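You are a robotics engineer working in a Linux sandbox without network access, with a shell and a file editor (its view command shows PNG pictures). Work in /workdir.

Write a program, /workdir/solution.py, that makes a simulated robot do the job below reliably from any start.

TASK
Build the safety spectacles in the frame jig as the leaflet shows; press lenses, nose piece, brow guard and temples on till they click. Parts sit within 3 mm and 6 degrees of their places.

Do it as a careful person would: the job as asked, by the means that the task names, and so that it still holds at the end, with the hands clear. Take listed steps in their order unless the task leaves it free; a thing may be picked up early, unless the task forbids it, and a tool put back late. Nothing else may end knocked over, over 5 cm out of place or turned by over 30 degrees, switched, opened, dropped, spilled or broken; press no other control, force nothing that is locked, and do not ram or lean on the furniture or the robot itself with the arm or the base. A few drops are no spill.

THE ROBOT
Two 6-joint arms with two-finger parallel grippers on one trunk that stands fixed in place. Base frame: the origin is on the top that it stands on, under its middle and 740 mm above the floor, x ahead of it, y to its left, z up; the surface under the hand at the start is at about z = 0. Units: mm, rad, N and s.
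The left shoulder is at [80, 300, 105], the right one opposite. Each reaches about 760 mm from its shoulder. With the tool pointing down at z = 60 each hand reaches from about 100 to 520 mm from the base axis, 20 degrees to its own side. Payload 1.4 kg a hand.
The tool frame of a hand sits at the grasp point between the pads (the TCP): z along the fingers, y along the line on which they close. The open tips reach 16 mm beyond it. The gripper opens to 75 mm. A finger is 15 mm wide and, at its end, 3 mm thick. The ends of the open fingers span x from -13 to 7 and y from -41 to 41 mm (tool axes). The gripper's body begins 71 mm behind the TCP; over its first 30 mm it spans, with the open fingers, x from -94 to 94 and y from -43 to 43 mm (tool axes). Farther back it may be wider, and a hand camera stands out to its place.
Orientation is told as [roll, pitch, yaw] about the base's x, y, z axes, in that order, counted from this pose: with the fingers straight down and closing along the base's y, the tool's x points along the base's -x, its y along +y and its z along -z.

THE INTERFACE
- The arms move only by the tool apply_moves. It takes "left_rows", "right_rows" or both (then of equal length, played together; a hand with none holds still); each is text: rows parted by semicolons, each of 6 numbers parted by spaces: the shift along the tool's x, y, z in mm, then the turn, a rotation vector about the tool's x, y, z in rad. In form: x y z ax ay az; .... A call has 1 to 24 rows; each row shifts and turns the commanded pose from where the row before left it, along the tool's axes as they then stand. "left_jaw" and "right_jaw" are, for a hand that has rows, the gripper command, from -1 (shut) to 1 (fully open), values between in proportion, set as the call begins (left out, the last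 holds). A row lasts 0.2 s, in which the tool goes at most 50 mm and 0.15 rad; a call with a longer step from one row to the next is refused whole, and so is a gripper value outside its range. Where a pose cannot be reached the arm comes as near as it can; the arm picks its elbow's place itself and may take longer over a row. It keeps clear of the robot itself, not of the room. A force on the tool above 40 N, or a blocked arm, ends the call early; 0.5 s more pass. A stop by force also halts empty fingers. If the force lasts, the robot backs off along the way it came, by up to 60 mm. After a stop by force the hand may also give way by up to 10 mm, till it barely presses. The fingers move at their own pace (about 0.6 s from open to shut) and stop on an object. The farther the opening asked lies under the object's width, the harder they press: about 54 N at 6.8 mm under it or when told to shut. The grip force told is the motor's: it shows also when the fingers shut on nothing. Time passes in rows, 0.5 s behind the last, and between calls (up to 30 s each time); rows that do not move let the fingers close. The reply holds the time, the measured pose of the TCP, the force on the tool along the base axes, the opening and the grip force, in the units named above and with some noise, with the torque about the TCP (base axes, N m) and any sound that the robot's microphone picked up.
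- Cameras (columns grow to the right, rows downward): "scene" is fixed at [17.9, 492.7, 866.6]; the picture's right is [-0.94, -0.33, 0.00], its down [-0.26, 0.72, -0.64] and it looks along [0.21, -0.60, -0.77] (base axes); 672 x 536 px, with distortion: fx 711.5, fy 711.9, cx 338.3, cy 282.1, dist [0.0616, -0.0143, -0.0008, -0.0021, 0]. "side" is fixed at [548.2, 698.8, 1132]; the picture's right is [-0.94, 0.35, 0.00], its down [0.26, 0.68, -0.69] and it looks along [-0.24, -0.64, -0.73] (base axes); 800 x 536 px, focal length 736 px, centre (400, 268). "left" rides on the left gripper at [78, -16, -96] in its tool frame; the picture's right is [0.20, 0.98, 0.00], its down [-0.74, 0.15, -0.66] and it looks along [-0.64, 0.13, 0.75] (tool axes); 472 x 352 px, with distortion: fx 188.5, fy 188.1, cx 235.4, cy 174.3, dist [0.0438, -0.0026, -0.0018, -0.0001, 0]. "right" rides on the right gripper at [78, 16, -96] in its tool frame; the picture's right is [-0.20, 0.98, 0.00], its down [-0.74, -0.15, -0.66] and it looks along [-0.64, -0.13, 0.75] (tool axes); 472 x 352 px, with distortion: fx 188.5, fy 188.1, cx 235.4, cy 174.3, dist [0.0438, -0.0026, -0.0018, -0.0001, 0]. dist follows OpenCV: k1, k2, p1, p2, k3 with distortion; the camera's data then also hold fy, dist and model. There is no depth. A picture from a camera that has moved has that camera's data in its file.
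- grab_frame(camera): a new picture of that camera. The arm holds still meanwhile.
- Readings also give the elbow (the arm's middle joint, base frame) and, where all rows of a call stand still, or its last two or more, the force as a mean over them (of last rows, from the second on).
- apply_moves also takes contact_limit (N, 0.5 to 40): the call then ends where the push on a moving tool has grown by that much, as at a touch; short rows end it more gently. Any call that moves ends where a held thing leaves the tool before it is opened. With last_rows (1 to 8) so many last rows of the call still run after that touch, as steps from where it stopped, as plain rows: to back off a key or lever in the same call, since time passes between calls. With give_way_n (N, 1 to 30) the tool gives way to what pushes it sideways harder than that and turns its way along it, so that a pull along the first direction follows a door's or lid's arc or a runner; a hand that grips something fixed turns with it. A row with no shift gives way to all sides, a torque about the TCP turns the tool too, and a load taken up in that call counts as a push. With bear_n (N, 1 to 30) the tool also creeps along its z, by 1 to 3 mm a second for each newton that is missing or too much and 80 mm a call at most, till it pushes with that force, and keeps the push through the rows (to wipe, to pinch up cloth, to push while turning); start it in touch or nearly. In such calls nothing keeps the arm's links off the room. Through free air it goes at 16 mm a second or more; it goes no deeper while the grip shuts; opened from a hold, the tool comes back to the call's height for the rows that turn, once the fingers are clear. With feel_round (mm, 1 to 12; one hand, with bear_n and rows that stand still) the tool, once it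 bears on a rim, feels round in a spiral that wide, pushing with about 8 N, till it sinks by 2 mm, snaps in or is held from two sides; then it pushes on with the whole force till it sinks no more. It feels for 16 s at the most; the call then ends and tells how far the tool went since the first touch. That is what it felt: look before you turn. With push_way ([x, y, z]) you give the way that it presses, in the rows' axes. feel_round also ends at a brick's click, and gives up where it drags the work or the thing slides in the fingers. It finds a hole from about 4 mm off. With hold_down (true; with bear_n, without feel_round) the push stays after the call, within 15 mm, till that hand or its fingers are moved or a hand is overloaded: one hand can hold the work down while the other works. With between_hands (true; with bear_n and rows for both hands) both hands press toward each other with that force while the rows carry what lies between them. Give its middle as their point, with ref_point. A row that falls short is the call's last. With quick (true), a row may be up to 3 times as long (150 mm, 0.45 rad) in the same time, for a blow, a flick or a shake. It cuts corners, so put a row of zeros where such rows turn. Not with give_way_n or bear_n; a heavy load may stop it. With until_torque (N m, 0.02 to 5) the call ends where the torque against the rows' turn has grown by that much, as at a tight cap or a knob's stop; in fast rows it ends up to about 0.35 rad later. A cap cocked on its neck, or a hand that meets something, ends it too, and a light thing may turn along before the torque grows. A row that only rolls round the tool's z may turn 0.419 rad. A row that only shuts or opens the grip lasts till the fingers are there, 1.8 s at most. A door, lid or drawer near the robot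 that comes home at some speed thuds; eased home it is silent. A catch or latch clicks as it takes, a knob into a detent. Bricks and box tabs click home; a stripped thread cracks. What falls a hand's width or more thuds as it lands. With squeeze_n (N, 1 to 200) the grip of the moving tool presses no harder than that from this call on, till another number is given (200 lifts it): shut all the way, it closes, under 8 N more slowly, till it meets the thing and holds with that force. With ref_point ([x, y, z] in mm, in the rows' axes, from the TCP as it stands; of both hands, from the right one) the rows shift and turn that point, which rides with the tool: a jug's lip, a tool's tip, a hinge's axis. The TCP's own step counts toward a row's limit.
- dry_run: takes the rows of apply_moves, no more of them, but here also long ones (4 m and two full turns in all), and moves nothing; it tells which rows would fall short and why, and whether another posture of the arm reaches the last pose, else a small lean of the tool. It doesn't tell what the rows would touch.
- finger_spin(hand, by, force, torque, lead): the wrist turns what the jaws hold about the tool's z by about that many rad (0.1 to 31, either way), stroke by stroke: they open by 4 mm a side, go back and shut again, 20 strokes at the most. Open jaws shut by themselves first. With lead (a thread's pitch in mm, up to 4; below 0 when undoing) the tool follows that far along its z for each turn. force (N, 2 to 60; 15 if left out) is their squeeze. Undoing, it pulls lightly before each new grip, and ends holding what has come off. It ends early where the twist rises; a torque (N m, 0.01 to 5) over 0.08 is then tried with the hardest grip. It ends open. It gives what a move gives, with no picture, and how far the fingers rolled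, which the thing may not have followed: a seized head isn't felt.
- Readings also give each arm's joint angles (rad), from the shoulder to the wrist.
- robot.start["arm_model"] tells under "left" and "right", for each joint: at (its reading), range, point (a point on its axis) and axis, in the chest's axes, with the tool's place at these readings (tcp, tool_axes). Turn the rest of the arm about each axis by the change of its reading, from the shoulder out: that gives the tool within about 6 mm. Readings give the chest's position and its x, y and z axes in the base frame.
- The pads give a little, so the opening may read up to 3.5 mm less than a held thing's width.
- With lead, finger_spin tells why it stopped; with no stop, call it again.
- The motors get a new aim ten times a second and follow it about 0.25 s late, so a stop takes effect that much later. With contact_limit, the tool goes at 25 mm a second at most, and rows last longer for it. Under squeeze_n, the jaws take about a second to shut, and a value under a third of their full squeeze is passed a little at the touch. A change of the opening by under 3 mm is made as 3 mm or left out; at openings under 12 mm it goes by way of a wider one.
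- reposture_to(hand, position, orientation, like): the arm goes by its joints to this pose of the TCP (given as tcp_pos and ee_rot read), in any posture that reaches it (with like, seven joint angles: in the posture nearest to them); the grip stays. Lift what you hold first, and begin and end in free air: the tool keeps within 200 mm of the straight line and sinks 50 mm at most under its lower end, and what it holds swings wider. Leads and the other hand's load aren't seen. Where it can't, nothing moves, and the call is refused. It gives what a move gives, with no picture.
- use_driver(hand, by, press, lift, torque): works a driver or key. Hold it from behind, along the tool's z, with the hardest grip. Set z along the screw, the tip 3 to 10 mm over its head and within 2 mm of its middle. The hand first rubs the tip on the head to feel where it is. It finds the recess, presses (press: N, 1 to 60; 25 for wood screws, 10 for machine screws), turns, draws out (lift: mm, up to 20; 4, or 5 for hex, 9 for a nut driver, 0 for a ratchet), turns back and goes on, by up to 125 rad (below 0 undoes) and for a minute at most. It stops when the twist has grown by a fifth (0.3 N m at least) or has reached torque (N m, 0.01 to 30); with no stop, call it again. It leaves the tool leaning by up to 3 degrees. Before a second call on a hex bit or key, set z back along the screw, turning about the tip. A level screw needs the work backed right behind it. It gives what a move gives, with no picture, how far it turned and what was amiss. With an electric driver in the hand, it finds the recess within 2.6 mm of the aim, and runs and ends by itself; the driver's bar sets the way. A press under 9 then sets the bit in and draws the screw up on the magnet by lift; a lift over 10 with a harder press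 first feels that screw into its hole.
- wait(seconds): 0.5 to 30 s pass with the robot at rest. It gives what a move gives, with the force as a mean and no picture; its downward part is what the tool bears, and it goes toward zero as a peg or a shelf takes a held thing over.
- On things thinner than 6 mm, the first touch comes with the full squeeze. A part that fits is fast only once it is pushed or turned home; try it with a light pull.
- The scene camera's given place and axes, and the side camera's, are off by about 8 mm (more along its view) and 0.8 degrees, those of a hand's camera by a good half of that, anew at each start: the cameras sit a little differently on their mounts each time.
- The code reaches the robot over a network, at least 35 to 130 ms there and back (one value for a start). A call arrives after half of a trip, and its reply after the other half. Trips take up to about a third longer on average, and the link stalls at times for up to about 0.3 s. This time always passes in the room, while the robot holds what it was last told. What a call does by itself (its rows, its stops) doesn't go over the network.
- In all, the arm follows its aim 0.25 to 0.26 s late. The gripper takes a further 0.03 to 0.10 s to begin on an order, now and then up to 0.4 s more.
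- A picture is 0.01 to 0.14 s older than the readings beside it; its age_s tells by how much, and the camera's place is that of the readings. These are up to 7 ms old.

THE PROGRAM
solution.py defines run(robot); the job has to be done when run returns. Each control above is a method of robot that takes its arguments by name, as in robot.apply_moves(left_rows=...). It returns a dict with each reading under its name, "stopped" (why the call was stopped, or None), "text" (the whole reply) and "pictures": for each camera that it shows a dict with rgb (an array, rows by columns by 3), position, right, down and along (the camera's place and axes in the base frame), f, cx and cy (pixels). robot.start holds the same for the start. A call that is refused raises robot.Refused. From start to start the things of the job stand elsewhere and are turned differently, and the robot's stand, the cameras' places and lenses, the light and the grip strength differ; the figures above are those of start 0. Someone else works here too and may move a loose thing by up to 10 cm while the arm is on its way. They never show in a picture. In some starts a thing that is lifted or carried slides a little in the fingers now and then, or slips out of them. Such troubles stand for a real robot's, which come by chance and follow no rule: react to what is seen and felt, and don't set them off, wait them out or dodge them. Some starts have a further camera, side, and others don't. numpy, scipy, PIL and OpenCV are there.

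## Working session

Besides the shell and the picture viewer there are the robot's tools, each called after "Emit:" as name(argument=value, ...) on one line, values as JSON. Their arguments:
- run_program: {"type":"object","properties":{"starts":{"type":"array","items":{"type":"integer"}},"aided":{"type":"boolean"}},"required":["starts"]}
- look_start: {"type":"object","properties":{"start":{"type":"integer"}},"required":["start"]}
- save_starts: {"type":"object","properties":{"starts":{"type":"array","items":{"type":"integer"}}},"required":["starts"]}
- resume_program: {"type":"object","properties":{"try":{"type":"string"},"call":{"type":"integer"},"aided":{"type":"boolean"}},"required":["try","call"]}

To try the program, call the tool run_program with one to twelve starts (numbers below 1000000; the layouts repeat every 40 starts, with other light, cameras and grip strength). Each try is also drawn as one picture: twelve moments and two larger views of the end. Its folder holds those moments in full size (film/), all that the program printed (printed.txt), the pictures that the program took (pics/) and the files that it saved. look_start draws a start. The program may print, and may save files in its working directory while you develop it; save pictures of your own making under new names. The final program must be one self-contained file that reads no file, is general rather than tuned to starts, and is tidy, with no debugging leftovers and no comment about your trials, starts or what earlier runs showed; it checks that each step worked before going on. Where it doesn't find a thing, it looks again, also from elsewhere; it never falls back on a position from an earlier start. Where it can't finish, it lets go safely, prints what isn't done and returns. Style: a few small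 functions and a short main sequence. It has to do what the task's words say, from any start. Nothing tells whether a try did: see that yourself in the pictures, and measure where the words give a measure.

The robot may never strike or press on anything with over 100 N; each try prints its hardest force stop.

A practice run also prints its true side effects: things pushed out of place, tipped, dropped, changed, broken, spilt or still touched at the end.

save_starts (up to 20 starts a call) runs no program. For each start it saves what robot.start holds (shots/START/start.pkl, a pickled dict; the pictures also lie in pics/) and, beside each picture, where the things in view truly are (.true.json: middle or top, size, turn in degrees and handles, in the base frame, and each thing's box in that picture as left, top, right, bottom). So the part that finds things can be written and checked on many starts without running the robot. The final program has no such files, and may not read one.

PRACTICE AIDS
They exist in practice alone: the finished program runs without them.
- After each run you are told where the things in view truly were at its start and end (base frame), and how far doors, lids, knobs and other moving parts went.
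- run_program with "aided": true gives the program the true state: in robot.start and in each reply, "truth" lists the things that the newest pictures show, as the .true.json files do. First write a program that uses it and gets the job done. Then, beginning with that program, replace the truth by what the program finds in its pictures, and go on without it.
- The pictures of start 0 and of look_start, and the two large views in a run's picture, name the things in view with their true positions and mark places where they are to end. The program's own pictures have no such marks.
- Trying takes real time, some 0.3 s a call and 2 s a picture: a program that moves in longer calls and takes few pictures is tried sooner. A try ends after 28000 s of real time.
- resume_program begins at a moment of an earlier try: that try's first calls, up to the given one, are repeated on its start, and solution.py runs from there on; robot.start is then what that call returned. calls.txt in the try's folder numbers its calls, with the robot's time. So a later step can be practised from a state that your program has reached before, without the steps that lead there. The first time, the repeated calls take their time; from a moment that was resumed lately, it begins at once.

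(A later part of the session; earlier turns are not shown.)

```bash
cd /workdir && cat src/f_look.py
```

```text
# ---------------------------------------------------------------- looking

def hidden(bench, view, *without):
    """What the robot and the fitted parts cover in a view, but for some parts or an arm's fingers."""
    things = [(part.shape.solids, part.place) for part in bench.parts if part.fitted and part not in without]
    things += [(BASES + MAST * int(view.camera[2, 3] > 600), np.eye(4))]
    balls = []
    for arm in (bench.right, bench.left):
        things.append((finger_solids(arm.opening()) * (arm not in without) + palm_solids(arm.opening()), arm.tool()))
        things += [(arm.load.shape.solids, arm.tool() @ arm.held)] if arm.load and arm.load not in without else []
        (centres,), radii = arm.body(arm.angles(), 0)
        balls += zip(carry(inv(view.camera), centres[:21]), radii)
    mask = view.mask(things)
    for centre, radius in balls:
        if centre[2] > 3 * radius:
            size = FINE * view.focal[0] * radius / centre[2]
            cv2.circle(mask, view.spots(centre[None])[0].astype(int), int(size), 1, -1)
    return mask


def viewpoints(bench, arm, point, distance, toward=(0, 0, -1), spread=0.35):
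    """Clear joint angles from which the hand's camera sees a point over the fingers, in about the direction toward."""
    ray = np.array([-0.3, -0.06 * np.sign(arm.eye[1, 3]), 0.95])
    back = inv(pose(Rotation.align_vectors([ray], [(0, 0, 1)])[0].as_matrix(), arm.eye[:3, 3] + distance * ray))
    along = pose(Rotation.align_vectors([toward], [(0, 0.01, 1)])[0].as_matrix(), point)
    leans = sorted(bench.dice.normal(0, spread, (300, 2)), key=norm)
    angles, room = arm.solve([along @ twist(turn(z=bench.dice.uniform(0, 360)), np.r_[0, 0, 0, lean, 0]) @ back
                              for lean in leans])
    angles = angles[room > 0.08][:80]
    return angles[bench.room(arm, angles, arm.opening()) > 15] if len(angles) else angles


def look_at(bench, arm, point, distance, toward=(0, 0, -1), spread=0.35, unlike=()):
    """A view of a point from about so far, if possible from elsewhere than the views in unlike."""
    for wider in (1, 1.15, 1.3, 1.6):
        options = viewpoints(bench, arm, point, distance * wider, toward, spread * wider ** 2)
        if len(options):
            costs = norm(options - arm.angles(), axis=1) + np.arange(len(options)) / 8
            for view in unlike:
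                costs -= np.minimum(norm((arm.chain(options)[0] @ arm.eye - view.camera)[:, :3, 3], axis=1), 100) / 6
            bench.travel(arm, options[np.argmin(costs)])
            return arm.look()
    raise NoWay("no clear place to look from")


def find_eye(arm):
    """Learns where the camera truly sits from its picture of the open fingers."""
    view, opening = arm.look(), arm.opening()
    view.camera = arm.eye
    palm = view.mask([(palm_solids(opening), np.eye(4))])
    fit = fit_near(Shape(finger_solids(opening), GREY), view, palm, np.eye(4), doubt(6, 0.3), 5)
    print("eye", arm.side, fmt(fit.place), round(fit.quality, 2), fit.values[-1])  #D
    arm.eye = inv(fit.place) @ arm.eye if fit.quality > 0.7 else arm.eye
    return fit.quality > 0.7


def fixed_views(bench):
    """Views from the fixed cameras, set right by the frame once that is found."""
    for camera in sorted(set(bench.robot.start["pictures"]) - {"left", "right"}):
        picture = bench.robot.grab_frame(camera=camera)["pictures"][camera]
        view = View(picture, camera_pose(picture))
        if bench.frame is not None:
            fit = fit_near(FRAME, view, hidden(bench, view), bench.frame, doubt(15, 0.8), 15)
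            view.camera = bench.frame @ inv(fit.place) @ view.camera if fit.quality > 0.7 else view.camera
        yield view


def overviews(bench, near=None):
    """Views of the bench: of a point from the right hand, from the fixed cameras, then of one place after another."""
    views = []
    for _ in range(0 if near is None else 3):
        with suppress(NoWay):
            views.append(look_at(bench, bench.right, near, 210, unlike=views))
            yield views[-1]
    if bench.frame is not None:
        bench.park(bench.right)
    yield from fixed_views(bench)
    for reach, bearing in product((260, 400, 170), (25, -15, 55, 5, -45, 40)):
        point = np.r_[bench.right.pivots[0, :2], 0] + carry(turn(z=bearing), (reach, 0, 0))
        with suppress(NoWay):
            yield look_at(bench, bench.right, point, 250)


def spot_frame(bench, view):
    fits = spot(view, hidden(bench, view), FRAME, UPRIGHT, lambda point: 100 < point[0] < 480 and abs(point[1]) < 500)
    return fits[0].place if fits and fits[0].quality > 0.6 and fits[0].misfit < 0.12 else None


def find_frame(bench):
    for view in overviews(bench):
        place = spot_frame(bench, view)
        if place is not None:
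            bench.frame = flat(place)
            return
    raise Trouble("the frame is not to be seen")


def calibrate(bench, arm, count, distance):
    """Learns the errors of an arm's joint readings from views of the frame; the right arm also fixes its place."""
    seen, used, first = arm.seen, [arm.angles()] + [readings for readings, _ in arm.seen], flat(bench.frame)
    scales = np.r_[[0.04] * 6, 2, 2, 2, [20, 20, 0.05] if arm is bench.right else [0.1, 0.1, 0.001]]

    def adopt(values):
        arm.bias, bench.frame = values[:6], twist(first, np.r_[values[9:11], 0, 0, 0, values[11]])
        arm.move_base(shift(*(arm.home - arm.tool(arm.zero + arm.bias) - arm.base)[:3, 3] + values[6:9]))

    def misses(shares):
        adopt(shares * scales)
        cameras = arm.chain([readings + arm.bias for readings, _ in seen])[0] @ arm.eye
        steps = gap(cameras @ np.array([local for _, local in seen]) @ shift(z=25), bench.frame @ shift(z=25))
        return np.r_[(steps * [1, 1, 1, 150, 100, 150]).ravel(), shares]

    for attempt in range(count + 8):
        options = viewpoints(bench, arm, carry(bench.frame, (0, 0, 25)), distance + 10 * attempt % 70, spread=0.45)
        if len(options):
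            novelty = norm((options[:, None] - used) * [3, 2, 2, 2, 2, 1], axis=2).min(1)
            used.append(options[np.argmax(novelty) if seen else 0])
            bench.travel(arm, used[-1])
            view = arm.look()
            guess = bench.frame if len(seen) > 1 else spot_frame(bench, view)
            fit = fit_near(FRAME, view, hidden(bench, view), bench.frame if guess is None else guess, doubt(15, 5), 6)
            print("cal", fmt(fit.place, bench.frame), round(fit.quality, 2), fit.counts, fit.values[-1].round(2))  #D
            if fit.quality > 0.7 and fit.counts[0] > 150:
                seen.append((arm.angles() - arm.bias, inv(view.camera) @ fit.place))
                result = least_squares(misses, np.zeros(12), loss="soft_l1").x
                adopt(result * scales)
        if len(seen) >= count:
            print("bias", arm.side, arm.bias * 1e3, arm.base[:3, 3], fmt(bench.frame), np.std(misses(result)[:-12].reshape(-1, 6), 0))  #D
            return
    raise Trouble("the frame is not to be seen from the hand")


def known_things(bench, part, view):
    """What in a view is known not to be a part that is looked for."""
    things = [(other.shape.solids, other.place) for other in bench.parts if other.place is not None and other is not part]
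    alike = part.shape is TEMPLE or part.shape.paint is BLACK and not part.handled
    return hidden(bench, view, part) | view.mask(things + [(FRAME.solids, bench.frame)] * alike)


def on_bench(bench, part, point):
    """Whether a point is where a part may be. One that was dropped may have gone farther."""
    x, y, _ = carry(inv(bench.frame), point)
    return -340 - 100 * part.handled < x < 335 and -290 - 40 * part.handled < y < 210


def spot_part(bench, part, view, kind):
    """Fits of a kind of part to what in a view may be the part."""
    return spot(view, known_things(bench, part, view), kind.shape, kind.ways_to_lie(), partial(on_bench, bench, part))


def sighting(bench, part, view, shunned):
    """Roughly where a view shows a part, away from shunned points, or None. Where it fell, a poor likeness will do."""
    for fit in spot_part(bench, part, view, part):
        middle = carry(fit.place, part.shape.middle)
        fallen = part.lost_at is not None and norm(middle - part.lost_at) < 170
        if ((fallen or fit.quality > 0.45 and fit.misfit < 0.13)
                and all(norm((middle - point)[:2]) > 25 for point in shunned)):
            print("found", bench.robot.n, part.name, middle, round(fit.quality, 2), round(fit.misfit, 3))  #D
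            return fit.place
    return None


def search(bench, parts, shunned=()):
    """Finds roughly where parts are."""
    for view in overviews(bench, parts[0].lost_at):
        for part in parts:
            taken = [twin.middle() for twin in bench.twins(part) if twin.place is not None and twin.stands()]
            if part.place is None:
                bench.note(part, sighting(bench, part, view, [*shunned, *taken]))
        if all(part.place is not None for part in parts):
            return
    raise Trouble("not to be seen: " + ", ".join(part.name for part in parts if part.place is None))


def refit(bench, view, part, place, doubts):
    fit = fit_near(part.shape, view, hidden(bench, view, part), place, doubts, 2.5)
    print("  refit", bench.robot.n, part.name, fit.values[:6] * DEG, round(fit.quality, 2), fit.counts, fit.values[-1].round(2))  #D
    snap(bench, [view], part, fit.place)  #D
    return fit


def same_patch(patch, view, cover, shape):
    """The patch in another view that shows the same thing, in a list that is empty if there is none."""
    eye = patch.view.camera[:3, 3]
    line = eye + np.outer(np.linspace(0, 70, 30) - eye[2], patch.ray / patch.ray[2]) - view.camera[:3, 3]
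    options = [(norm(np.cross(line, other.ray), axis=1).min() / shape.size + abs(np.log(other.span / patch.span)) / 10, other)
               for other in patches(view, cover, shape, lambda point: True)]
    return [other for miss, other in sorted(options, key=lambda option: option[0])[:1] if miss < 0.3]


def fit_loose(bench, part, fits):
    """The fit of a part to the patch of the first of some fits and to a view from elsewhere. It may lean on things."""
    shape, first = part.shape, fits[0].patch
    view = look_at(bench, bench.right, carry(fits[0].place, shape.middle), 150, spread=0.5, unlike=[first.view])
    cover = known_things(bench, part, view)

    def fitted(guess, doubts):
        middle, back = shift(*carry(guess, shape.middle)), shift(*-carry(guess, shape.middle)) @ guess
        sights = sights_of(shape, first.view, first.hidden, lambda values: twist(middle, values) @ back)
        sights += sights_of(shape, view, cover, lambda values: twist(twist(middle, values), values[6:]) @ back)
        return Fit(sights, np.r_[doubts, doubt(1, 0.5)], (6, 4, 3, 2, 2))

    pair = [first] + same_patch(first, view, cover, shape)
    guesses = [lay(shape, rest, pair, bench.dice)[0][1] for rest in part.ways_to_lie()]
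    leaning = [fitted(guess, doubt(8, 20)) for guess in guesses + [fit.place for fit in fits[:2]]]
    leaning = sorted(leaning, key=lambda fit: -fit.score * (carry(fit.place, shape.points)[:, 2].min() > -4))
    lying = [fitted(part.settled(fit.place), doubt([8, 8, 2], [1, 1, 15])) for fit in leaning[:2] + fits[:1]]
    fit = max(lying + leaning[:1], key=lambda fit: fit.score * (1.15 if fit in lying else 1))
    print("  loose", bench.robot.n, part.name, len(pair), carry(fit.place, part.shape.middle), fit.place[2, :3], fit.qualities, [round(f.score) for f in lying], [round(f.score) for f in leaning])  #D
    snap(bench, [first.view, view], part, fit.place)  #D
    return fit


def close_look(bench, part, kind, view):
    """The fit of a kind of part to a view of where the part should be, or None."""
    def way(fit):
        return norm(carry(fit.place, kind.shape.middle) - part.middle())

    reach = 130 if not part.stands() else 90 if part.shape is TEMPLE else 35
    fits = [fit for fit in spot_part(bench, part, view, kind) if way(fit) < reach]
    print("locate", bench.robot.n, kind.name, " ".join(f"{f.quality:.2f}/{f.misfit:.3f}/{f.counts[0]}" for f in fits))  #D
    if part.stands():
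        fit = max((refit(bench, view, kind, kind.settled(guess), doubt([5, 5, 1.5], [1, 1, 5]))
                   for guess in [fit.place for fit in fits[:1]] + [part.place]), key=lambda fit: fit.score)
    elif fits:
        fit = fit_loose(bench, kind, fits)
    else:
        return None
    return fit if fit.share > 0.55 else None


def best_way_to_see(part):
    """From above, and at a tall part that stands upright also from the side."""
    side = part.place[:3, 0] * np.sign(part.place[1, 0] + part.place[0, 0] / 3)
    return -UP - 0.7 * side * (not part.crown and part.place[2, 2] > 0.9)


def locate(bench, part):
    """Finds from close by just how a part lies; where it is not, searches again."""
    shunned, views = [], []
    for _ in range(12):
        if part.place is None:
            search(bench, [part], shunned)
        try:
            views.append(look_at(bench, bench.right, part.middle(), 150, best_way_to_see(part), unlike=views))
        except NoWay:
            shunned, views, part.place = shunned + [part.middle()], [], None
            continue
        kinds = [part] + [twin for twin in bench.twins(part)
                          if twin.shape is not part.shape and not (twin.handled or part.handled)]
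        fits = {kind: close_look(bench, part, kind, views[-1]) for kind in kinds}
        kind = max(kinds, key=lambda kind: fits[kind].score if fits[kind] else 0)
        if kind is not part:
            part.place, views = kind.place, []
        if fits[kind]:
            bench.note(kind, fits[kind].place)
            if kind is part:
                return
        elif len(views) > 2 and part.stands():
            part.handled, views = True, []
        elif len(views) > 1 and not part.stands():
            shunned, views, part.place = shunned + [part.middle()], [], None
    raise Trouble(f"the {part.name} is not to be seen from close by")


FIRM, IN_HAND, SLID = doubt(0.6, 0.5), doubt([2, 0.7, 2], [0.7, 2, 0.7]), doubt([6, 0.7, 6], [0.7, 15, 0.7])


def slid(held, step):
    """The pose in the tool of a part that has slid about the fingertips."""
    return twist(TIPS, step) @ inv(TIPS) @ held


def sight_frame(bench, view):
    """Notes how the frame, with the parts that are fast on it, lies as the right hand has it before it."""
    guess, fast = flat(bench.frame), [part for part in bench.parts if part.fitted and part.crown]
    sights = [Sight(FRAME, view, hidden(bench, view) | view.mask([(JIG_STOPS, guess)]), partial(twist, guess))]

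    def where(k, values):
        return twist(guess, values) @ shift(*values[6 + 2 * k:8 + 2 * k]) @ fast[k].seat

    for k, part in enumerate(fast):
        cover = hidden(bench, view, *bench.parts[:max(bench.parts.index(part) + 1, 2)])
        sights.append(Sight(part.shape.faces[0][-1], view, cover, partial(where, k)))
    doubts = np.r_[doubt([3, 3, 1.5], [0.5, 0.5, 1]), [0.5] * 2 * len(fast)]
    fit = Fit(sights, doubts, (7, 5, 3, 2, 2))
    fit = fit if fit.share > 0.75 else max(fit, best_fit(sights, doubts, around(3)[1:]), key=lambda fit: fit.score)
    print("  frame", bench.robot.n, fmt(fit.place), round(fit.share, 2), fit.qualities, fit.counts, fit.values[6:6 + 2 * len(fast)])  #D
    if max(fit.share, fit.quality - 0.2) < 0.45:
        snap(bench, [view], None, bench.frame, "lost")  #D
        raise Trouble("the frame is not in its place")
    bench.frame = fit.place
    for part in bench.parts:
        part.place = bench.frame @ part.seat if part.fitted else part.place


def seen_home(bench, part):
    """Whether a look from one place or another shows a part in its seat."""
    views = []
    for _ in range(4):
        views.append(look_at(bench, bench.right, part.middle(), 160, best_way_to_see(part), unlike=views))
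        sight_frame(bench, views[-1])
        fit = refit(bench, views[-1], part, part.place, doubt([1, 1, 3], 2))
        if fit.share > 0.55 and fit.counts.sum() > 50 and apart(fit.place, part.place)[0] < 3:
            return True
    return False


def sight_load(bench, view, touching=False):
    """Notes how the part sits in the right hand. Its touch on the peg or rim tells the depth that a picture doesn't."""
    part, held, tool = bench.right.load, bench.right.held, bench.right.tool()
    sights = sights_of(part.shape, view, hidden(bench, view, part), lambda values: tool @ slid(held, values))

    def felt(values):
        feet = carry(inv(bench.frame @ part.seat) @ sights[0].where(values), part.feet)
        return (feet[:, 2].min() - part.entry) / 0.3 * touching

    fit = Fit(sights, FIRM * ([2.5, 1, 2.5, 1, 1, 1] if touching else 1), (2, 2, 2), felt=felt)
    for doubts, tilts, gain in ((IN_HAND, [0], 1.2), (SLID, (-0.25, 0, 0.25), 1.8)):
        if fit.qualities[-1] < 0.7:
            starts = [(x, 0, z, 0, tilt, 0) for x, z, tilt in product((-4, 0, 4), (-2, 2), tilts)]
            moved = best_fit(sights, doubts, starts, felt=felt)
            print("   moved?", moved.values[:6] * DEG, moved.qualities, moved.counts, round(moved.score / (fit.score + 1), 2))  #D
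            fit = moved if moved.score > gain * fit.score and moved.share > 0.55 else fit
    bench.right.held = slid(held, fit.values)
    print("  load", bench.robot.n, "touch" * bool(touching), fit.values[:6] * DEG, fit.qualities, fit.counts, fit.values[6:], "off", fmt(fit.place, bench.frame @ part.seat))  #D
    snap(bench, [view], part, fit.place, "touch" * bool(touching))  #D


def feel_eye(bench):
    """Learns how far the right fingertips are from their camera by touching the frame's brow with them."""
    arm, brow = bench.right, shift(47, 20, FRAME_TOP) @ turn(z=90) @ DOWN
    arm.jaws(0)
    bench.travel(arm, arm.hover(bench.frame @ brow @ inv(TIPS), TIPS, 20))
    arm.nudge(arm.hover(bench.frame @ brow @ inv(TIPS), TIPS, 12))
    sight_frame(bench, arm.look())
    arm.line_up(TIPS, bench.frame @ brow, 1)
    found = arm.feel(TIPS, FRAME_TOP + 3, FRAME_TOP - 9)
    sight_frame(bench, arm.look())
    local = inv(bench.frame) @ arm.tool()
    arm.rise(40)
    bench.open(arm, 75)
    if not found:
        raise Trouble("the frame is not to be felt")
    ray = (TIPS - arm.eye)[:3, 3]
    arm.eye = shift(*ray * ((local @ lowest_tip(local))[2, 3] - FRAME_TOP) / (local[2, :3] @ ray)) @ arm.eye
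    print("felt eye", fmt(local @ TIPS)[:3], local[2, :3])  #D


def sight_hands(bench, part, giver, mm, degrees):
    """Learns from both hands' cameras how a part sits in the giver's hand and how the hands stand to each other."""
    right, left, held = bench.right, bench.left, giver.held
    views, tools = {arm: arm.look() for arm in (right, left)}, {arm: arm.tool() for arm in (right, left)}
    tips = tools[left] @ TIPS

    def error(values):
        return twist(tips, values[6:]) @ inv(tips)

    def seen(owner, looker, local):
        """Where the camera of one hand, taken to be where it is read, sees what rides with either hand."""
        def where(values):
            moves = {right: np.eye(4), left: error(values)}
            return inv(moves[looker]) @ moves[owner] @ tools[owner] @ local(values)
        return where

    sights = [sight for arm, view in views.items() for sight in
              sights_of(part.shape, view, hidden(bench, view, part), seen(giver, arm, partial(slid, held)))]
    sights += [Sight(Shape(finger_solids(arm.opening()), GREY, 2.5), views[other], hidden(bench, views[other], arm),
                     seen(arm, other, lambda values: np.eye(4))) for arm, other in ((right, left), (left, right))]
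    fit = best_fit(sights, np.r_[IN_HAND, doubt(mm, degrees)], [np.r_[0, 0, 0, 0, 0, 0, step] for step in around(mm)])
    print("  hands", bench.robot.n, "slid", fit.values[:6] * DEG, "left", fit.values[6:12] * DEG, fit.qualities, fit.counts)  #D
    if fit.qualities[:-2].max() < 0.5 or fit.qualities[-2:].max() < 0.5:
        raise Trouble(f"the {part.name} is not as expected in the hand")
    giver.held = slid(held, fit.values)
    left.move_base(error(fit.values))
    views[left].camera = error(fit.values) @ views[left].camera  #D
    snap(bench, views.values(), part, giver.tool() @ giver.held, "hands")  #D
```

```bash
cd /workdir && cat src/g_job.py
```

```text
# ---------------------------------------------------------------- taking parts

def usable(bench, arm, part, place, grips, lift, slack):
    """The cost of each grip in which the arm can hold the part at a place and lift it; inf where it can't."""
    costs = np.full(len(grips), np.inf)
    tools = place @ np.array([grip.tool @ grip.skew for grip in grips])
    steep = np.flatnonzero(tools[:, 2, 2] < -0.3)
    if len(steep):
        (low, room), (high, high_room) = arm.solve(tools[steep]), arm.solve(shift(z=lift) @ tools[steep])
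        for k, start, end, spare in zip(steep, low, high, np.minimum(room, high_room)):
            clear = spare > 0.05 and bench.room(arm, np.linspace(start, end, 3), grips[k].width + slack, part).min()
            if clear > 0.5:
                costs[k] = grips[k].cost + np.arccos(min(-tools[k, 2, 2], 1)) * 5 + 0.1 / spare + 5 / clear
    return costs


def seat_costs(bench, part, grips):
    place = bench.frame @ part.seat @ shift(z=min(part.entry, 2))
    costs = usable(bench, bench.right, part, place, grips, part.entry + 14, 4)
    return np.where([grip.cost < ROUGH for grip in grips], costs, np.inf)


def table_costs(bench, part, place, grips):
    return usable(bench, bench.right, part, place, grips, 25, 10)


def widest(bench, arm, angles, width, part):
    """The widest opening about a part that the things around leave room for."""
    return width + next((slack for slack in (40, 28, 18, 12) if bench.room(arm, [angles], width + slack, part)[0] > 3), 8)


def close_on(arm, part, place, grip):
    held = inv(arm.tool()) @ place
    arm.jaws(0, part.squeeze)
    print("  closed", arm.robot.n, arm.side, arm.opening(), "miss", fmt(inv(held), grip.tool))  #D
    if not 0.4 * grip.width < arm.opening() < grip.width + 3:
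        arm.jaws(grip.width + 14)
        arm.glide(arm.tool() @ shift(z=-25))
        raise Trouble(f"the fingers missed the {part.name}")
    squared = slid(held, -gap(held @ grip.tool @ TIPS, TIPS) * [0, 1, 0, 1, 0, 1])
    arm.load, arm.grip, arm.held = part, Grip(grip.tool, arm.opening(), grip.cost), squared


def look_again(bench, part, depth):
    """Corrects a part's place from where the right hand is; its height is known within depth."""
    fit = refit(bench, bench.right.look(), part, part.place, doubt([3, 3, depth], [0.7, 0.7, 2]))
    if fit.quality < 0.3 or apart(fit.place, part.place)[0] > 10:
        raise Trouble(f"the {part.name} is not where it was")
    part.place = fit.place


def feel_top(arm, part, tool):
    """Corrects the height of a thin part by touching its middle with the shut fingertips."""
    top, tip, opening = part.middle() + UP * part.crown / 2, lowest_tip(tool), arm.opening()
    arm.jaws(0)
    arm.glide(arm.tool(arm.hover(shift(*top - (tool @ tip)[:3, 3]) @ tool, tip, 8)))
    found = arm.feel(tip, top[2] + 1, top[2] - 8)
    rise = arm.level(tip) + FLEX - top[2]
    print("  top", arm.robot.n, found, round(rise, 2))  #D
    arm.land(tip, top[2] + rise + 10)
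    arm.jaws(opening)
    if not found:
        raise Trouble(f"the {part.name} is not to be felt")
    part.place = shift(z=rise) @ part.place


def pick(bench, part, grip):
    """Takes a part up from where it lies. At a low one, the fingertips go down till they meet the table."""
    arm, thin, tool = bench.right, part.shape.high[2] < 8, grip.tool @ grip.skew
    bench.open(arm, widest(bench, arm, arm.reach(part.place @ tool), grip.width, part))
    bench.travel(arm, arm.hover(part.place @ tool, TIPS, 25))
    look_again(bench, part, 1)
    if thin:
        feel_top(arm, part, part.place @ tool)
    arm.nudge(arm.hover(part.place @ tool, TIPS, 11))
    look_again(bench, part, 0.1 if thin else 1)
    tips = part.place @ tool @ TIPS
    arm.line_up(TIPS, tips, 0.7)
    if not thin and part.entry > 8 and tips[2, 3] < carry(part.place, part.shape.points)[:, 2].min() + 7:
        arm.feel(TIPS, tips[2, 3], tips[2, 3] - 1.5)
    else:
        arm.settle(TIPS, tips[2, 3])
    place, part.handled = part.place, True
    close_on(arm, part, place, grip)
    part.place = None
    arm.rise(25)


def let_go(bench, arm):
    part, arm.load = arm.load, None
    arm.jaws(widest(bench, arm, arm.angles(), arm.opening(), part))


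def put_down(bench, arm, place):
    part = arm.load
    bench.travel(arm, arm.reach(shift(z=25) @ place @ inv(arm.held)))
    arm.glide(arm.tool(arm.hover(place @ inv(arm.held), arm.held, 8)))
    arm.feel(arm.held, place[2, 3], place[2, 3] - 10)
    part.place = part.settled(arm.tool() @ arm.held)
    let_go(bench, arm)
    arm.rise(25)


def free_places(bench, arm, part, rest):
    """Poses of a part, in a rest, on free table before an arm."""
    base, dice = np.r_[arm.pivots[0, :2], 0], bench.dice
    blocks = [box for box in bench.blocks(part) if box[1][:2].min() < 1000]
    for _ in range(300):
        point = base + carry(turn(z=dice.uniform(-50, 75) * -np.sign(base[1])), (dice.uniform(200, 400), 0, 0))
        place = shift(*point) @ turn(z=dice.uniform(0, 360)) @ rest
        if clearance(blocks, carry(place, part.shape.points[::10])) > 30:
            yield place


def set_aside(bench, arm):
    """Sets a hand's load down on free table, with the fingers over it."""
    part, grip = arm.load, arm.grip._replace(tool=inv(arm.held))
    rest = DOWN @ arm.held
    rest = shift(z=-min(carry(rest, part.shape.points)[:, 2].min(), -18)) @ rest
    for place in free_places(bench, arm, part, rest):
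        if usable(bench, arm, part, place, [grip], 25, 10)[0] < np.inf:
            return put_down(bench, arm, place)
    raise Trouble(f"no room to set the {part.name} down")


def spare_place(bench, part, grip, rest, wanted):
    """A pose on free table where the right hand can set the part down and a wanted grip gets at it, or None."""
    options = []
    for place in free_places(bench, bench.right, part, rest):
        if len(options) < 5:
            cost = table_costs(bench, part, shift(z=1) @ place, [grip])[0]
            cost += 2 * table_costs(bench, part, place, wanted).min() if cost < np.inf else 0
            options += [(cost, place)] if cost < np.inf else []
    return min(options, key=lambda option: option[0])[1] if options else None


MEETING = np.array([270, -60, 150])


def between_hands(held, width, grips):
    """How far a hand that takes a part in each of the grips stays from the hand that holds it."""
    points, radii = hand_balls(width + 12)
    giving = points[None], radii
    tools = held @ np.array([grip.tool for grip in grips])
    room = np.zeros(len(grips))
    for each in {grip.width for grip in grips}:
        alike, (points, radii) = np.array([grip.width == each for grip in grips]), hand_balls(each + 24)
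        room[alike] = np.min([between_bodies((carry(tools[alike] @ shift(z=-back), points), radii), giving)
                              for back in (0, 20)], 0)
    return room


def meeting(bench, part, giver, held, width, grip):
    """The giver's joint angles at which the other hand can best take the part in a grip, or None."""
    taker, dice = bench.other(giver), bench.dice
    places = np.array([pose(axes, MEETING + dice.uniform([-30, -20, -20], [50, 80, 40]))
                       for axes in Rotation.random(4000, random_state=dice).as_matrix()])
    for arm, tool in ((giver, inv(held)), (taker, grip.tool)):
        places = places[(places @ tool)[:, :3, 2] @ np.r_[(MEETING - arm.pivots[0])[:2] / 500, -0.7] > 0.3]
    if len(places):
        (giving, a), (taking, b) = giver.solve(places @ inv(held)), taker.solve(places @ grip.tool)
        waiting, c = taker.solve(places @ grip.tool @ shift(z=-35))
        spare = np.min([a, b, c, giver.solve(places @ inv(held) @ shift(z=-35))[1]], 0)
        for k in [k for k in np.argsort(-spare) if spare[k] > 0.15][:30]:
            bare = giver.body(giving[k], width + 12, loaded=False)
            if (bench.room(taker, [taking[k], waiting[k]], grip.width + 24, part, bare).min() > 3
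                    and bench.room(giver, [giving[k]], width, part, taker.body(bench.parking(taker), 0, False))[0] > 10):
                return giving[k]
    return None


def next_grip(bench, part, giver, given, wanted, need):
    """A grip, so many mm clear of the given one, in which the other hand can take over on the way to a wanted grip."""
    grips = wanted if giver is bench.left else part.grips[::len(part.grips) // 600 + 1]
    rooms = between_hands(inv(given.tool), given.width, grips)
    costs = [grip.cost + 40 / room + bench.dice.uniform(0, 2) if room > need else np.inf
             for grip, room in zip(grips, rooms)]
    for grip in [grips[k] for k in np.argsort(costs) if costs[k] < np.inf][:4 if need > 3 and grips is wanted else 40]:
        if ((grips is wanted or next_grip(bench, part, bench.left, grip, wanted, 8))
                and meeting(bench, part, giver, inv(given.tool), given.width, grip) is not None):
            return grip
    return None


def hand_over(bench, part, giver, wanted):
    taker = bench.other(giver)
    grip = next_grip(bench, part, giver, giver.grip._replace(tool=inv(giver.held)), wanted, 3)
    angles = meeting(bench, part, giver, giver.held, giver.opening(), grip) if grip else None
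    if angles is None:
        raise Trouble(f"no way to pass the {part.name} from hand to hand")
    print("  pass", taker.side, (grip.tool @ TIPS)[:3, 3], "z", grip.tool[:3, 2], "x", grip.tool[:3, 0], between_hands(giver.held, giver.opening(), [grip]))  #D
    bench.travel(giver, angles)
    bench.open(taker, grip.width + 24)
    bench.travel(taker, taker.reach(giver.tool() @ giver.held @ grip.tool @ shift(z=-35)))
    for back, mm in ((14, 6), (0, 2), (0, 1.5)):
        sight_hands(bench, part, giver, mm, mm / 4)
        taker.glide(giver.tool() @ giver.held @ grip.tool @ shift(z=-back), 5)
    close_on(taker, part, giver.tool() @ giver.held, grip)
    let_go(bench, giver)
    giver.glide(giver.tool() @ shift(z=-35))
    bench.park(giver)


def table_turn(bench, part, grip, wanted):
    """Where a squat part could be set down from a grip to be taken anew, or None."""
    return spare_place(bench, part, grip, part.rests[0], wanted) if part.shape.high[2] < 15 else None


def askew(grips, place):
    """The steeper of some grips, with the hand turned a little one way or another: the fingers square the part."""
    skews = [TIPS @ turn(x=lean, z=spin) @ inv(TIPS) for lean, spin in product((-14, 0, 14), (-16, 0, 16)) if lean or spin]
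    return [grip._replace(skew=skew) for grip in grips if (place @ grip.tool)[2, 2] < -0.8 for skew in skews]


def first_grip(bench, part, at_seat, wanted):
    """The best grip on the part as it lies: one that suits its seat, else one that leads on to a wanted grip."""
    direct = table_costs(bench, part, part.place, part.grips) / 2 + at_seat
    print(part.name, "grips", np.isfinite(at_seat).sum(), "best", direct.min(), at_seat.min())  #D
    if direct.min() < np.inf:
        return part.grips[np.argmin(direct)]
    for grips in (part.grips, askew(part.grips, part.place)):
        costs = table_costs(bench, part, part.place, grips)
        print("  rough", np.isfinite(costs).sum(), costs.min())  #D
        for grip in [grips[k] for k in np.argsort(costs) if costs[k] < np.inf][:12]:
            if table_turn(bench, part, grip, wanted) is not None or next_grip(bench, part, bench.right, grip, wanted, 8):
                return grip
    raise Trouble(f"no way to grip the {part.name}")


def fell_in(bench, part):
    """Whether a part that was dropped lies on its seat. Only a temple has to be gripped to be pressed home."""
    mm, degrees = apart(part.place, bench.frame @ part.seat @ shift(z=2 * part.clicks))
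    return part.lost_at is not None and part.shape is not TEMPLE and mm < 3 and degrees < 9


def fetch(bench, part):
    """Gets the part into the right hand in a grip that suits its seat, unless it lies there. Returns such a grip."""
    right, at_seat = bench.right, seat_costs(bench, part, part.grips)
    wanted = [grip._replace(cost=cost) for grip, cost in zip(part.grips, at_seat) if cost < at_seat.min() + 2]
    for _ in range(10 * bool(wanted)):
        if bench.left.load:
            hand_over(bench, part, bench.left, wanted)
        elif not right.load:
            locate(bench, part)
            seated, part.lost_at = fell_in(bench, part), None
            if seated:
                return part.grips[np.argmin(at_seat)]
            pick(bench, part, first_grip(bench, part, at_seat, wanted))
        elif seat_costs(bench, part, [right.grip])[0] < np.inf:
            return right.grip
        elif (place := table_turn(bench, part, right.grip._replace(tool=inv(right.held)), wanted)) is not None:
            put_down(bench, right, place)
        else:
            hand_over(bench, part, right, wanted)
    raise Trouble(f"no grip on the {part.name} that suits its seat")


# ---------------------------------------------------------------- fitting parts

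def offset(bench, part):
    """How far the held part is beside its seat, and how high its feet are over it."""
    local = inv(bench.frame @ part.seat) @ bench.right.tool() @ bench.right.held
    return local[:2, 3], carry(local, part.feet)[:, 2]


def likeliest(misses):
    """Where the way into the seat most likely is, after landings that missed it."""
    spots = np.array(list(product(np.linspace(-2, 2, 21), repeat=2)))
    chance = np.exp(-(spots ** 2).sum(1))
    for miss in misses:
        chance *= 1 - 0.8 * np.exp(-1.5 * ((spots - miss) ** 2).sum(1))
    return spots[np.argmax(chance)]


def land_at(bench, part, aim, inward):
    """Lowers the held part at a spot beside its seat. Tells whether something has held it up."""
    arm, clear = bench.right, UP + bench.frame[:3, :3] @ inward
    spot = part.seat @ shift(*aim, part.entry)
    height = 10 if part.shape is GUARD else 7
    arm.nudge(arm.hover(bench.frame @ spot @ shift(*inward) @ inv(arm.held), arm.held, height), clear=clear)
    for within in (0.6, 0.35):
        sight_work(bench)
        goal = bench.frame @ spot
        arm.line_up(arm.held, goal, within, clear)
    held_up = arm.feel(arm.held, goal[2, 3] - 1, goal[2, 3] - 7)
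    state(bench, part, f"landed {aim}")  #D
    return held_up


def sight_work(bench, touching=False):
    view = bench.right.look()
    sight_frame(bench, view)
    sight_load(bench, view, touching)


def sunk(bench, part):
    return part.entry - offset(bench, part)[1].max()


def landings(bench, part):
    """Lowers the held part onto its peg or rim again and again, and yields whenever it has gone on.

    On short pegs it is first set down beside the hole, to learn how high their tops are.
    """
    arm, misses = bench.right, []
    inward = np.array([-np.sign(part.seat[0, 3]), 0, 0]) * (part.shape is TEMPLE)
    above = part.seat @ shift(*8 * inward + UP * (part.entry + 18))
    bench.travel(arm, arm.reach(bench.frame @ above @ inv(arm.held)))
    sight_work(bench)
    for attempt in range(14):
        probing = attempt == 0 and part.crown and part.sink
        held_up = land_at(bench, part, (2.7, 0) if probing else likeliest(misses), inward)
        touching = held_up and -7 < sunk(bench, part) < (4 if probing or not part.sink else part.sink)
        sight_work(bench, touching)
        beside = offset(bench, part)[0]
        off = norm(beside)
        if off < 3.5 and sunk(bench, part) > part.sink if part.sink else off < 1.3 and sunk(bench, part) > -1.5:
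            yield
        elif part.sink:
            misses.append(beside)
        if sunk(bench, part) > 5:
            arm.rise(sunk(bench, part) + 7, 4)
        else:
            arm.land(arm.held, (bench.frame @ part.seat)[2, 3] + part.entry + 8)
    raise Trouble(f"the {part.name} does not find its seat")


def press(bench, part, rider):
    """Presses harder and harder till the part clicks, and once more. Tells whether it has stayed in."""
    arm, start = bench.right, bench.right.angles()
    for force in (7, 13, 18, 22, 26, 30, 34):
        clicked = arm.clicks > 0
        arm.push(start, rider, force)
        state(bench, part, force, rider)  #D
        if clicked or (arm.tool(start) @ rider - arm.tool() @ rider)[2, 3] > 16:
            break
    arm.push(start, rider, 2)
    return arm.clicks > 0


def press_crown(bench, part, grip):
    """Presses a part that lies in its seat with the shut fingertips, turned as in a grip."""
    arm = bench.right
    tip = lowest_tip(part.place @ grip.tool)
    crown = part.seat @ pose(grip.tool[:3, :3], (0, 1.5, part.crown + 2))
    arm.jaws(0)
    above = arm.hover(bench.frame @ crown @ inv(tip), tip, 10)
    if apart(arm.tool(), arm.tool(above))[0] > 50:
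        bench.travel(arm, arm.hover(bench.frame @ crown @ inv(tip), tip, 25))
    arm.glide(arm.tool(above))
    sight_frame(bench, arm.look())
    goal = bench.frame @ crown
    arm.line_up(tip, goal, 0.6)
    clicked = arm.feel(tip, goal[2, 3] + 1, goal[2, 3] - 6) and press(bench, part, tip)
    arm.rise(20)
    return clicked


def slide_down(bench, part):
    """Takes a part down the hinge's tongue. Tells whether it is home."""
    arm = bench.right
    arm.glide(bench.frame @ part.seat @ shift(z=-1) @ inv(arm.held), 2.5)
    state(bench, part, "down")  #D
    if part.clicks:
        return press(bench, part, arm.held)
    arm.feel(arm.held, arm.level(arm.held) - 2, (bench.frame @ part.seat)[2, 3] - 5)
    sight_work(bench)
    return abs(offset(bench, part)[1].max()) < 3


def withdraw(bench, part):
    """Lets go of a part in its seat and draws the fingers off, watching that the frame does not come along."""
    arm = bench.right
    let_go(bench, arm)
    part.place, part.fitted, start = bench.frame @ part.seat, True, arm.tool()
    for _ in range(3):
        with suppress(Trouble):
            arm.glide(shift(z=4) @ start @ shift(z=-18), 6)
            return sight_frame(bench, arm.look())
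        arm.glide(start, 4)
        arm.glide(shift(*bench.frame[:3, 0] * np.sign((inv(bench.frame) @ start)[0, 3]) * 8) @ start, 4)
        start = arm.tool()
    raise Trouble("the frame is not in its place")


def place_on_seat(bench, part):
    for _ in landings(bench, part):
        if part.crown or slide_down(bench, part):
            return withdraw(bench, part)


def mount(bench, part):
    """Puts a part on its seat and checks that it is home: it has clicked, or for a shield, it is seen there."""
    arm = bench.right
    grip = arm.grip if part.fitted else fetch(bench, part)
    if arm.load:
        place_on_seat(bench, part)
    part.place, part.fitted = bench.frame @ part.seat, True
    for _ in range(2):
        if part.crown and arm.clicks < 1:
            press_crown(bench, part, grip)
    if not (arm.clicks > 0 if part.clicks else seen_home(bench, part)):
        part.fitted, part.lost_at = False, None if part.clicks else part.middle() * [1, 1, 0]
        raise Trouble(f"the {part.name} is not home")
    print("FITTED", part.name, bench.robot.n)  #D


# ---------------------------------------------------------------- the job

def learn_hands(bench):
    """Lifts the hands clear and finds where their cameras sit."""
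    for arm in (bench.right, bench.left):
        arm.glide(shift(z=50) @ arm.tool() @ turn(y=-12), 30)
        arm.resync()
        for _ in range(4):
            if find_eye(arm):
                break
            arm.glide(shift(x=-30, z=10) @ arm.tool() @ turn(y=-8, z=20), 30)
    bench.park(bench.left)


def learn_right_arm(bench):
    find_frame(bench)
    calibrate(bench, bench.right, 5, 175)
    feel_eye(bench)
    calibrate(bench, bench.right, 8, 175)


def survey(bench):
    """Finds all parts, the tall ones from close by."""
    search(bench, bench.parts[6:] + bench.parts[:6])
    bench.unseen = []
    for part in bench.parts[6:]:
        locate(bench, part)


def learn_left_arm(bench):
    bench.park(bench.right)
    calibrate(bench, bench.left, 5, 230)
    bench.park(bench.left)


def back_off(bench):
    """Takes the hands off whatever they were at."""
    for arm, other in ((bench.left, bench.right), (bench.right, bench.left)):
        with suppress(Trouble):
            if arm.tool()[2, 3] < 110:
                arm.rise(20)
            elif not arm.load and apart(arm.tool(), other.tool())[0] < 120:
                arm.jaws(45)
                arm.glide(arm.tool() @ shift(z=-35))
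    with suppress(Trouble):
        if bench.frame is not None and not bench.left.load:
            bench.park(bench.left)


def insist(bench, step, *arguments):
    """Does a step, and after a trouble backs off and does it again."""
    for left in range(7, -1, -1):
        try:
            return step(bench, *arguments)
        except Trouble as trouble:
            print(f"Trouble: {trouble}.")
            print("TROUBLE", bench.robot.n)  #D
            back_off(bench)
            if not left:
                raise


def clear_hands(bench):
    """Sets down whatever the hands still hold and takes them away from the work."""
    for arm in (bench.left, bench.right):
        for _ in range(3):
            with suppress(Trouble):
                if arm.load:
                    set_aside(bench, arm)
                bench.park(arm)
                break
            back_off(bench)


def run(robot):
    bench = Bench(robot)
    to_do = list(bench.parts)
    with suppress(Trouble):
        for step in (learn_hands, learn_right_arm, survey, learn_left_arm):
            insist(bench, step)
        while to_do:
            checkpoint(bench, to_do[0])  #D
            bench.right.clicks = 0
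            insist(bench, mount, to_do[0])
            to_do.pop(0)
    clear_hands(bench)
    print("Not done: " + ", ".join(part.name for part in to_do) if to_do else "Done: all parts are home.")
```

```bash
cd /workdir && cat dev/on.py dev/harness.py dev/build.py dev/ed.py dev/d.py dev/ex14.py; ls dev; ls runs | tail -12
```

```text
# go on with the next part after a failure
MAXT=99; LIMIT=1000
def insist(bench, step, *arguments):
    for left in range(3, -1, -1):
        try: return step(bench, *arguments)
        except Trouble as trouble:
            print(f"Trouble {bench.robot.n}: {trouble}."); back_off(bench)
            if not left or bench.robot.n>LIMIT: raise
def main(robot):
    b=Bench(robot); bad=[]
    for step in (learn_hands, learn_right_arm, survey, learn_left_arm): insist(b,step)
    for p in b.parts:
        checkpoint(b,p); b.right.clicks=0
        try: insist(b,mount,p)
        except Trouble: bad.append(p.name); clear_hands(b)
        if robot.n>LIMIT or len(bad)>2: break
    clear_hands(b); print('Not done' if bad else 'Done',bad)
import pickle, time, traceback
np.set_printoptions(precision=2,suppress=True,linewidth=170)
LOG=[]; DEG=np.array([1,1,1,57.3,57.3,57.3])
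class Rec:
    def __init__(s,robot): s._r=robot; s.start=robot.start; s.Refused=robot.Refused; s.truth={}; s.n=0; s.see(robot.start)
    def see(s,rep):
        for t in rep.get('truth') or []: s.truth[t['name']+(str(round(t['centre'][0]/30)) if t['name'] in('click temple',) else '')]=t
    def __getattr__(s,k):
        def call(**kw):
            rep=getattr(s._r,k)(**kw); s.see(rep); s.n+=1; s.last=rep
            LOG.append(dict(kind=k,n=s.n,kw=kw,rep=rep)); return rep
        return call
def note(tag,**kw): LOG.append(dict(kind='note',tag=tag,**kw))
def fmt(T,ref=np.eye(4)): return gap(inv(ref)@T,np.eye(4))*[1,1,1,57.3,57.3,57.3]
def snap(b,views,part,place,tag=''):
    note('snap',views=[dict(camera=v.camera,rgb=v.rgb.clip(0,255).astype(np.uint8),f=v.focal[0],fy=v.focal[1],cx=v.centre[0],cy=v.centre[1],dist=v.lens) for v in views],n=b.robot.n,part=part and part.name,place=place,frame=b.frame,
         hands=[(a.opening(),a.tool()) for a in (b.right,b.left)],label=tag)
def state(b,part,tag,rider=None):
    R=b.right; rider=R.held if rider is None else rider; print('    ',tag,b.robot.n,fmt(R.tool()@rider,b.frame@part.seat)[:3 if rider is not R.held else 6],'F',R.reply['right_wrist_force'],'w',R.opening())
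_run=globals().get('run')
def run(robot):
    r=Rec(robot); LOG.append(dict(kind='start',rep=robot.start)); t=time.process_time()
    try: globals().get('main',_run)(r)
    except Exception: print(traceback.format_exc()[-1500:])
    finally: pickle.dump(LOG,open('log.pkl','wb')); print('cpu %.0f s, %d pics'%(time.process_time()-t,sum(e['kind']=='grab_frame' for e in LOG)),r.n,'calls, fitted',sum(x.startswith('FITTED') for x in DBG)); open('dbg.txt','w').write(''.join(DBG))
ARMKEYS='pivots axes home bias base lags eye aim clicks held'.split()
def checkpoint(b,part):
    print('==',part.name,'call',b.robot.n,'t',b.right.reply['time_s'])
    note('state',n=b.robot.n,part=part.name,state=pickle.dumps(dict(arms=[{k:getattr(a,k) for k in ARMKEYS}|dict(load=a.load and a.load.name,grip=a.grip and tuple(a.grip),zero=a.zero) for a in(b.right,b.left)],frame=b.frame,
        parts=[(p.place,p.fitted,p.handled) for p in b.parts],stands={p.name:s for p,s in b.stands.items()},pics={c:{k:v for k,v in p.items() if k!='rgb'} for c,p in b.robot.start['pictures'].items()})))
def restore(robot,blob):
    S=pickle.loads(blob); robot.start=dict(robot.start,pictures=S['pics']); b=Bench(robot); P={p.name:p for p in b.parts}
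    for a,s in zip((b.right,b.left),S['arms']): a.__dict__.update(s); a.load=P.get(a.load); a.grip=a.grip and Grip(*a.grip)
    for p,s in zip(b.parts,S['parts']): p.place,p.fitted,p.handled=s
    b.frame=S['frame']; b.stands={P[k]:v for k,v in S['stands'].items()}; b.unseen=[]; return b
import builtins, io
DBG=[]; MAXT=9
def print(*a,**k):
    o=io.StringIO(); builtins.print(*a,file=o); t=o.getvalue(); DBG.append(t)
    if t.startswith(('Troub','Traceb','cpu','Not done','Done')) or FAKE: builtins.print(t,end='')
    if t.startswith('TROUBLE') and sum(x.startswith('TROUBLE') for x in DBG)>=MAXT: raise RuntimeError('too many troubles')
FAKE=False
import sys,glob,re
src=''.join(open(f).read() for f in sorted(glob.glob('src/*.py')))
if sys.argv[1:]==['final']:
    src='\n'.join(l for l in src.split('\n') if not l.endswith('#D'))
else:
    src+='\n'+open('dev/harness.py').read()+''.join(open(f'dev/{a}.py').read() for a in sys.argv[1:])
open('solution.py','w').write(src)
import glob
def find(f,a):
    fs=[f] if '/' in f else ['/workdir/src/'+f+'.py']+sorted(glob.glob('/workdir/src/*.py'))
    for f in fs:
        if a in open(f).read(): return f
    print('NOT FOUND:',a[:90])
def sub(f,a,b,c=1):
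    f=find(f,a)
    if not f: return
    s=open(f).read()
    if c and s.count(a)>1: return print('MANY:',a[:90])
    open(f,'w').write(s.replace(a,b))
def between(f,a,b,new):
    """replace from marker a up to (not including) marker b; b=None -> to the end"""
    f=find(f,a)
    if not f: return
    s=open(f).read(); i=s.index(a); j=len(s) if b is None else s.find(b,i+1)
    if j<0: return print('NO END:',b[:90])
    open(f,'w').write(s[:i]+new+s[j:])
"""python dev/d.py RUN START n0 n1 [regex]: debug lines between two call numbers"""
import sys,re
r,s,a,b=map(int,sys.argv[1:5]); pat=sys.argv[5] if len(sys.argv)>5 else '.'; n=0
for l in open('runs/%03d_start%d/dbg.txt'%(r,s)):
    m=re.match(r'\s*(?:frame|load|line|feel|refit|locate|loose|found|closed|hands|top|settle|heard|Trouble|TROUBLE|down|\d+|== [a-z ]+call|FITTED [a-z ]+|landed [\(\[].*?[\)\]]) ?(\d+)\b',l)
    if m and abs(int(m.group(1))-n)<150: n=int(m.group(1))
    if a<=n<=b and re.search(pat,l): print(re.sub(r' +',' ',l.rstrip())[:190])
# drop each part once, some calls after its first lift
_send=Arm.send; _pick=pick; DROP={}; RD=None; LIMIT=1500
def pick(b,part,grip):
    global RD
    _pick(b,part,grip)
    RD=RD or np.random.default_rng(int(abs(b.right.bias[0])*1e6))
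    DROP.setdefault(part.name,int(RD.choice([0,0,0,1,2,3])))
def send(self,**k):
    p=self.load
    if p and DROP.get(p.name,-1)>=0 and self.side+'_jaw' not in k:
        DROP[p.name]-=1
        if DROP[p.name]<0:
            key=self.side+'_rows'; rows=k[key].split(';'); _send(self,**{key:';'.join(rows[:max(1,int(len(rows)*RD.uniform(.3,1.1)))])})
            w=self.opening(); self.load=None; z='; '.join(['0 0 0 0 0 0']*3)
            _send(self,**{key:z,self.side+'_jaw':(w+7)/37.5-1}); _send(self,**{key:z,self.side+'_jaw':-1.})
            p.place,p.lost_at=None,(self.tool()@TIPS)[:3,3]*[1,1,0]
            return f'dropped {p.name} at {(self.tool()@TIPS)[:3,3]}'
    return _send(self,**k)
Arm.send=send
L.py
an10.py
an8.py
an9.py
arm.py
ba.py
ba2.py
base.py
build.py
c0.pkl
c0.py
cal.pkl
cal.py
cal2.py
cal3.py
cal4.pkl
cal4.py
cal5.py
calls.py
cmp.py
col.pkl
col.py
d.py
det.py
dry.py
ed.py
ex1.py
ex10.py
ex11.py
ex12.py
ex13.py
ex14.py
ex2.py
ex3.py
ex4.py
ex5.py
ex6.py
ex7.py
ex8.py
ex9.py
fake.py
fg.pkl
fg0.py
fg1.py
fg2.pkl
fg2.py
fr.pkl
fr.py
fr2.pkl
fr3.pkl
geo.py
harness.py
kd.pkl
kd.py
kd2.py
kin.py
lp.py
mont.py
ms.py
nz.py
on.py
plan.py
plan2.py
plan3.py
plot.py
q.py
q2.py
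resume.py
rp.py
sag.pkl
sag.py
sag2.py
sh1.pkl
sh1.py
sh2.py
sh3.pkl
sh3.py
show.py
sl.py
sn.py
stiff.py
tr.py
tt.py
vis.py
022_start0
022_start1
023_start2
023_start3
024_start2
024_start3
025_start0
025_start1
025_start17
025_start35
025_start5
025_start8
```

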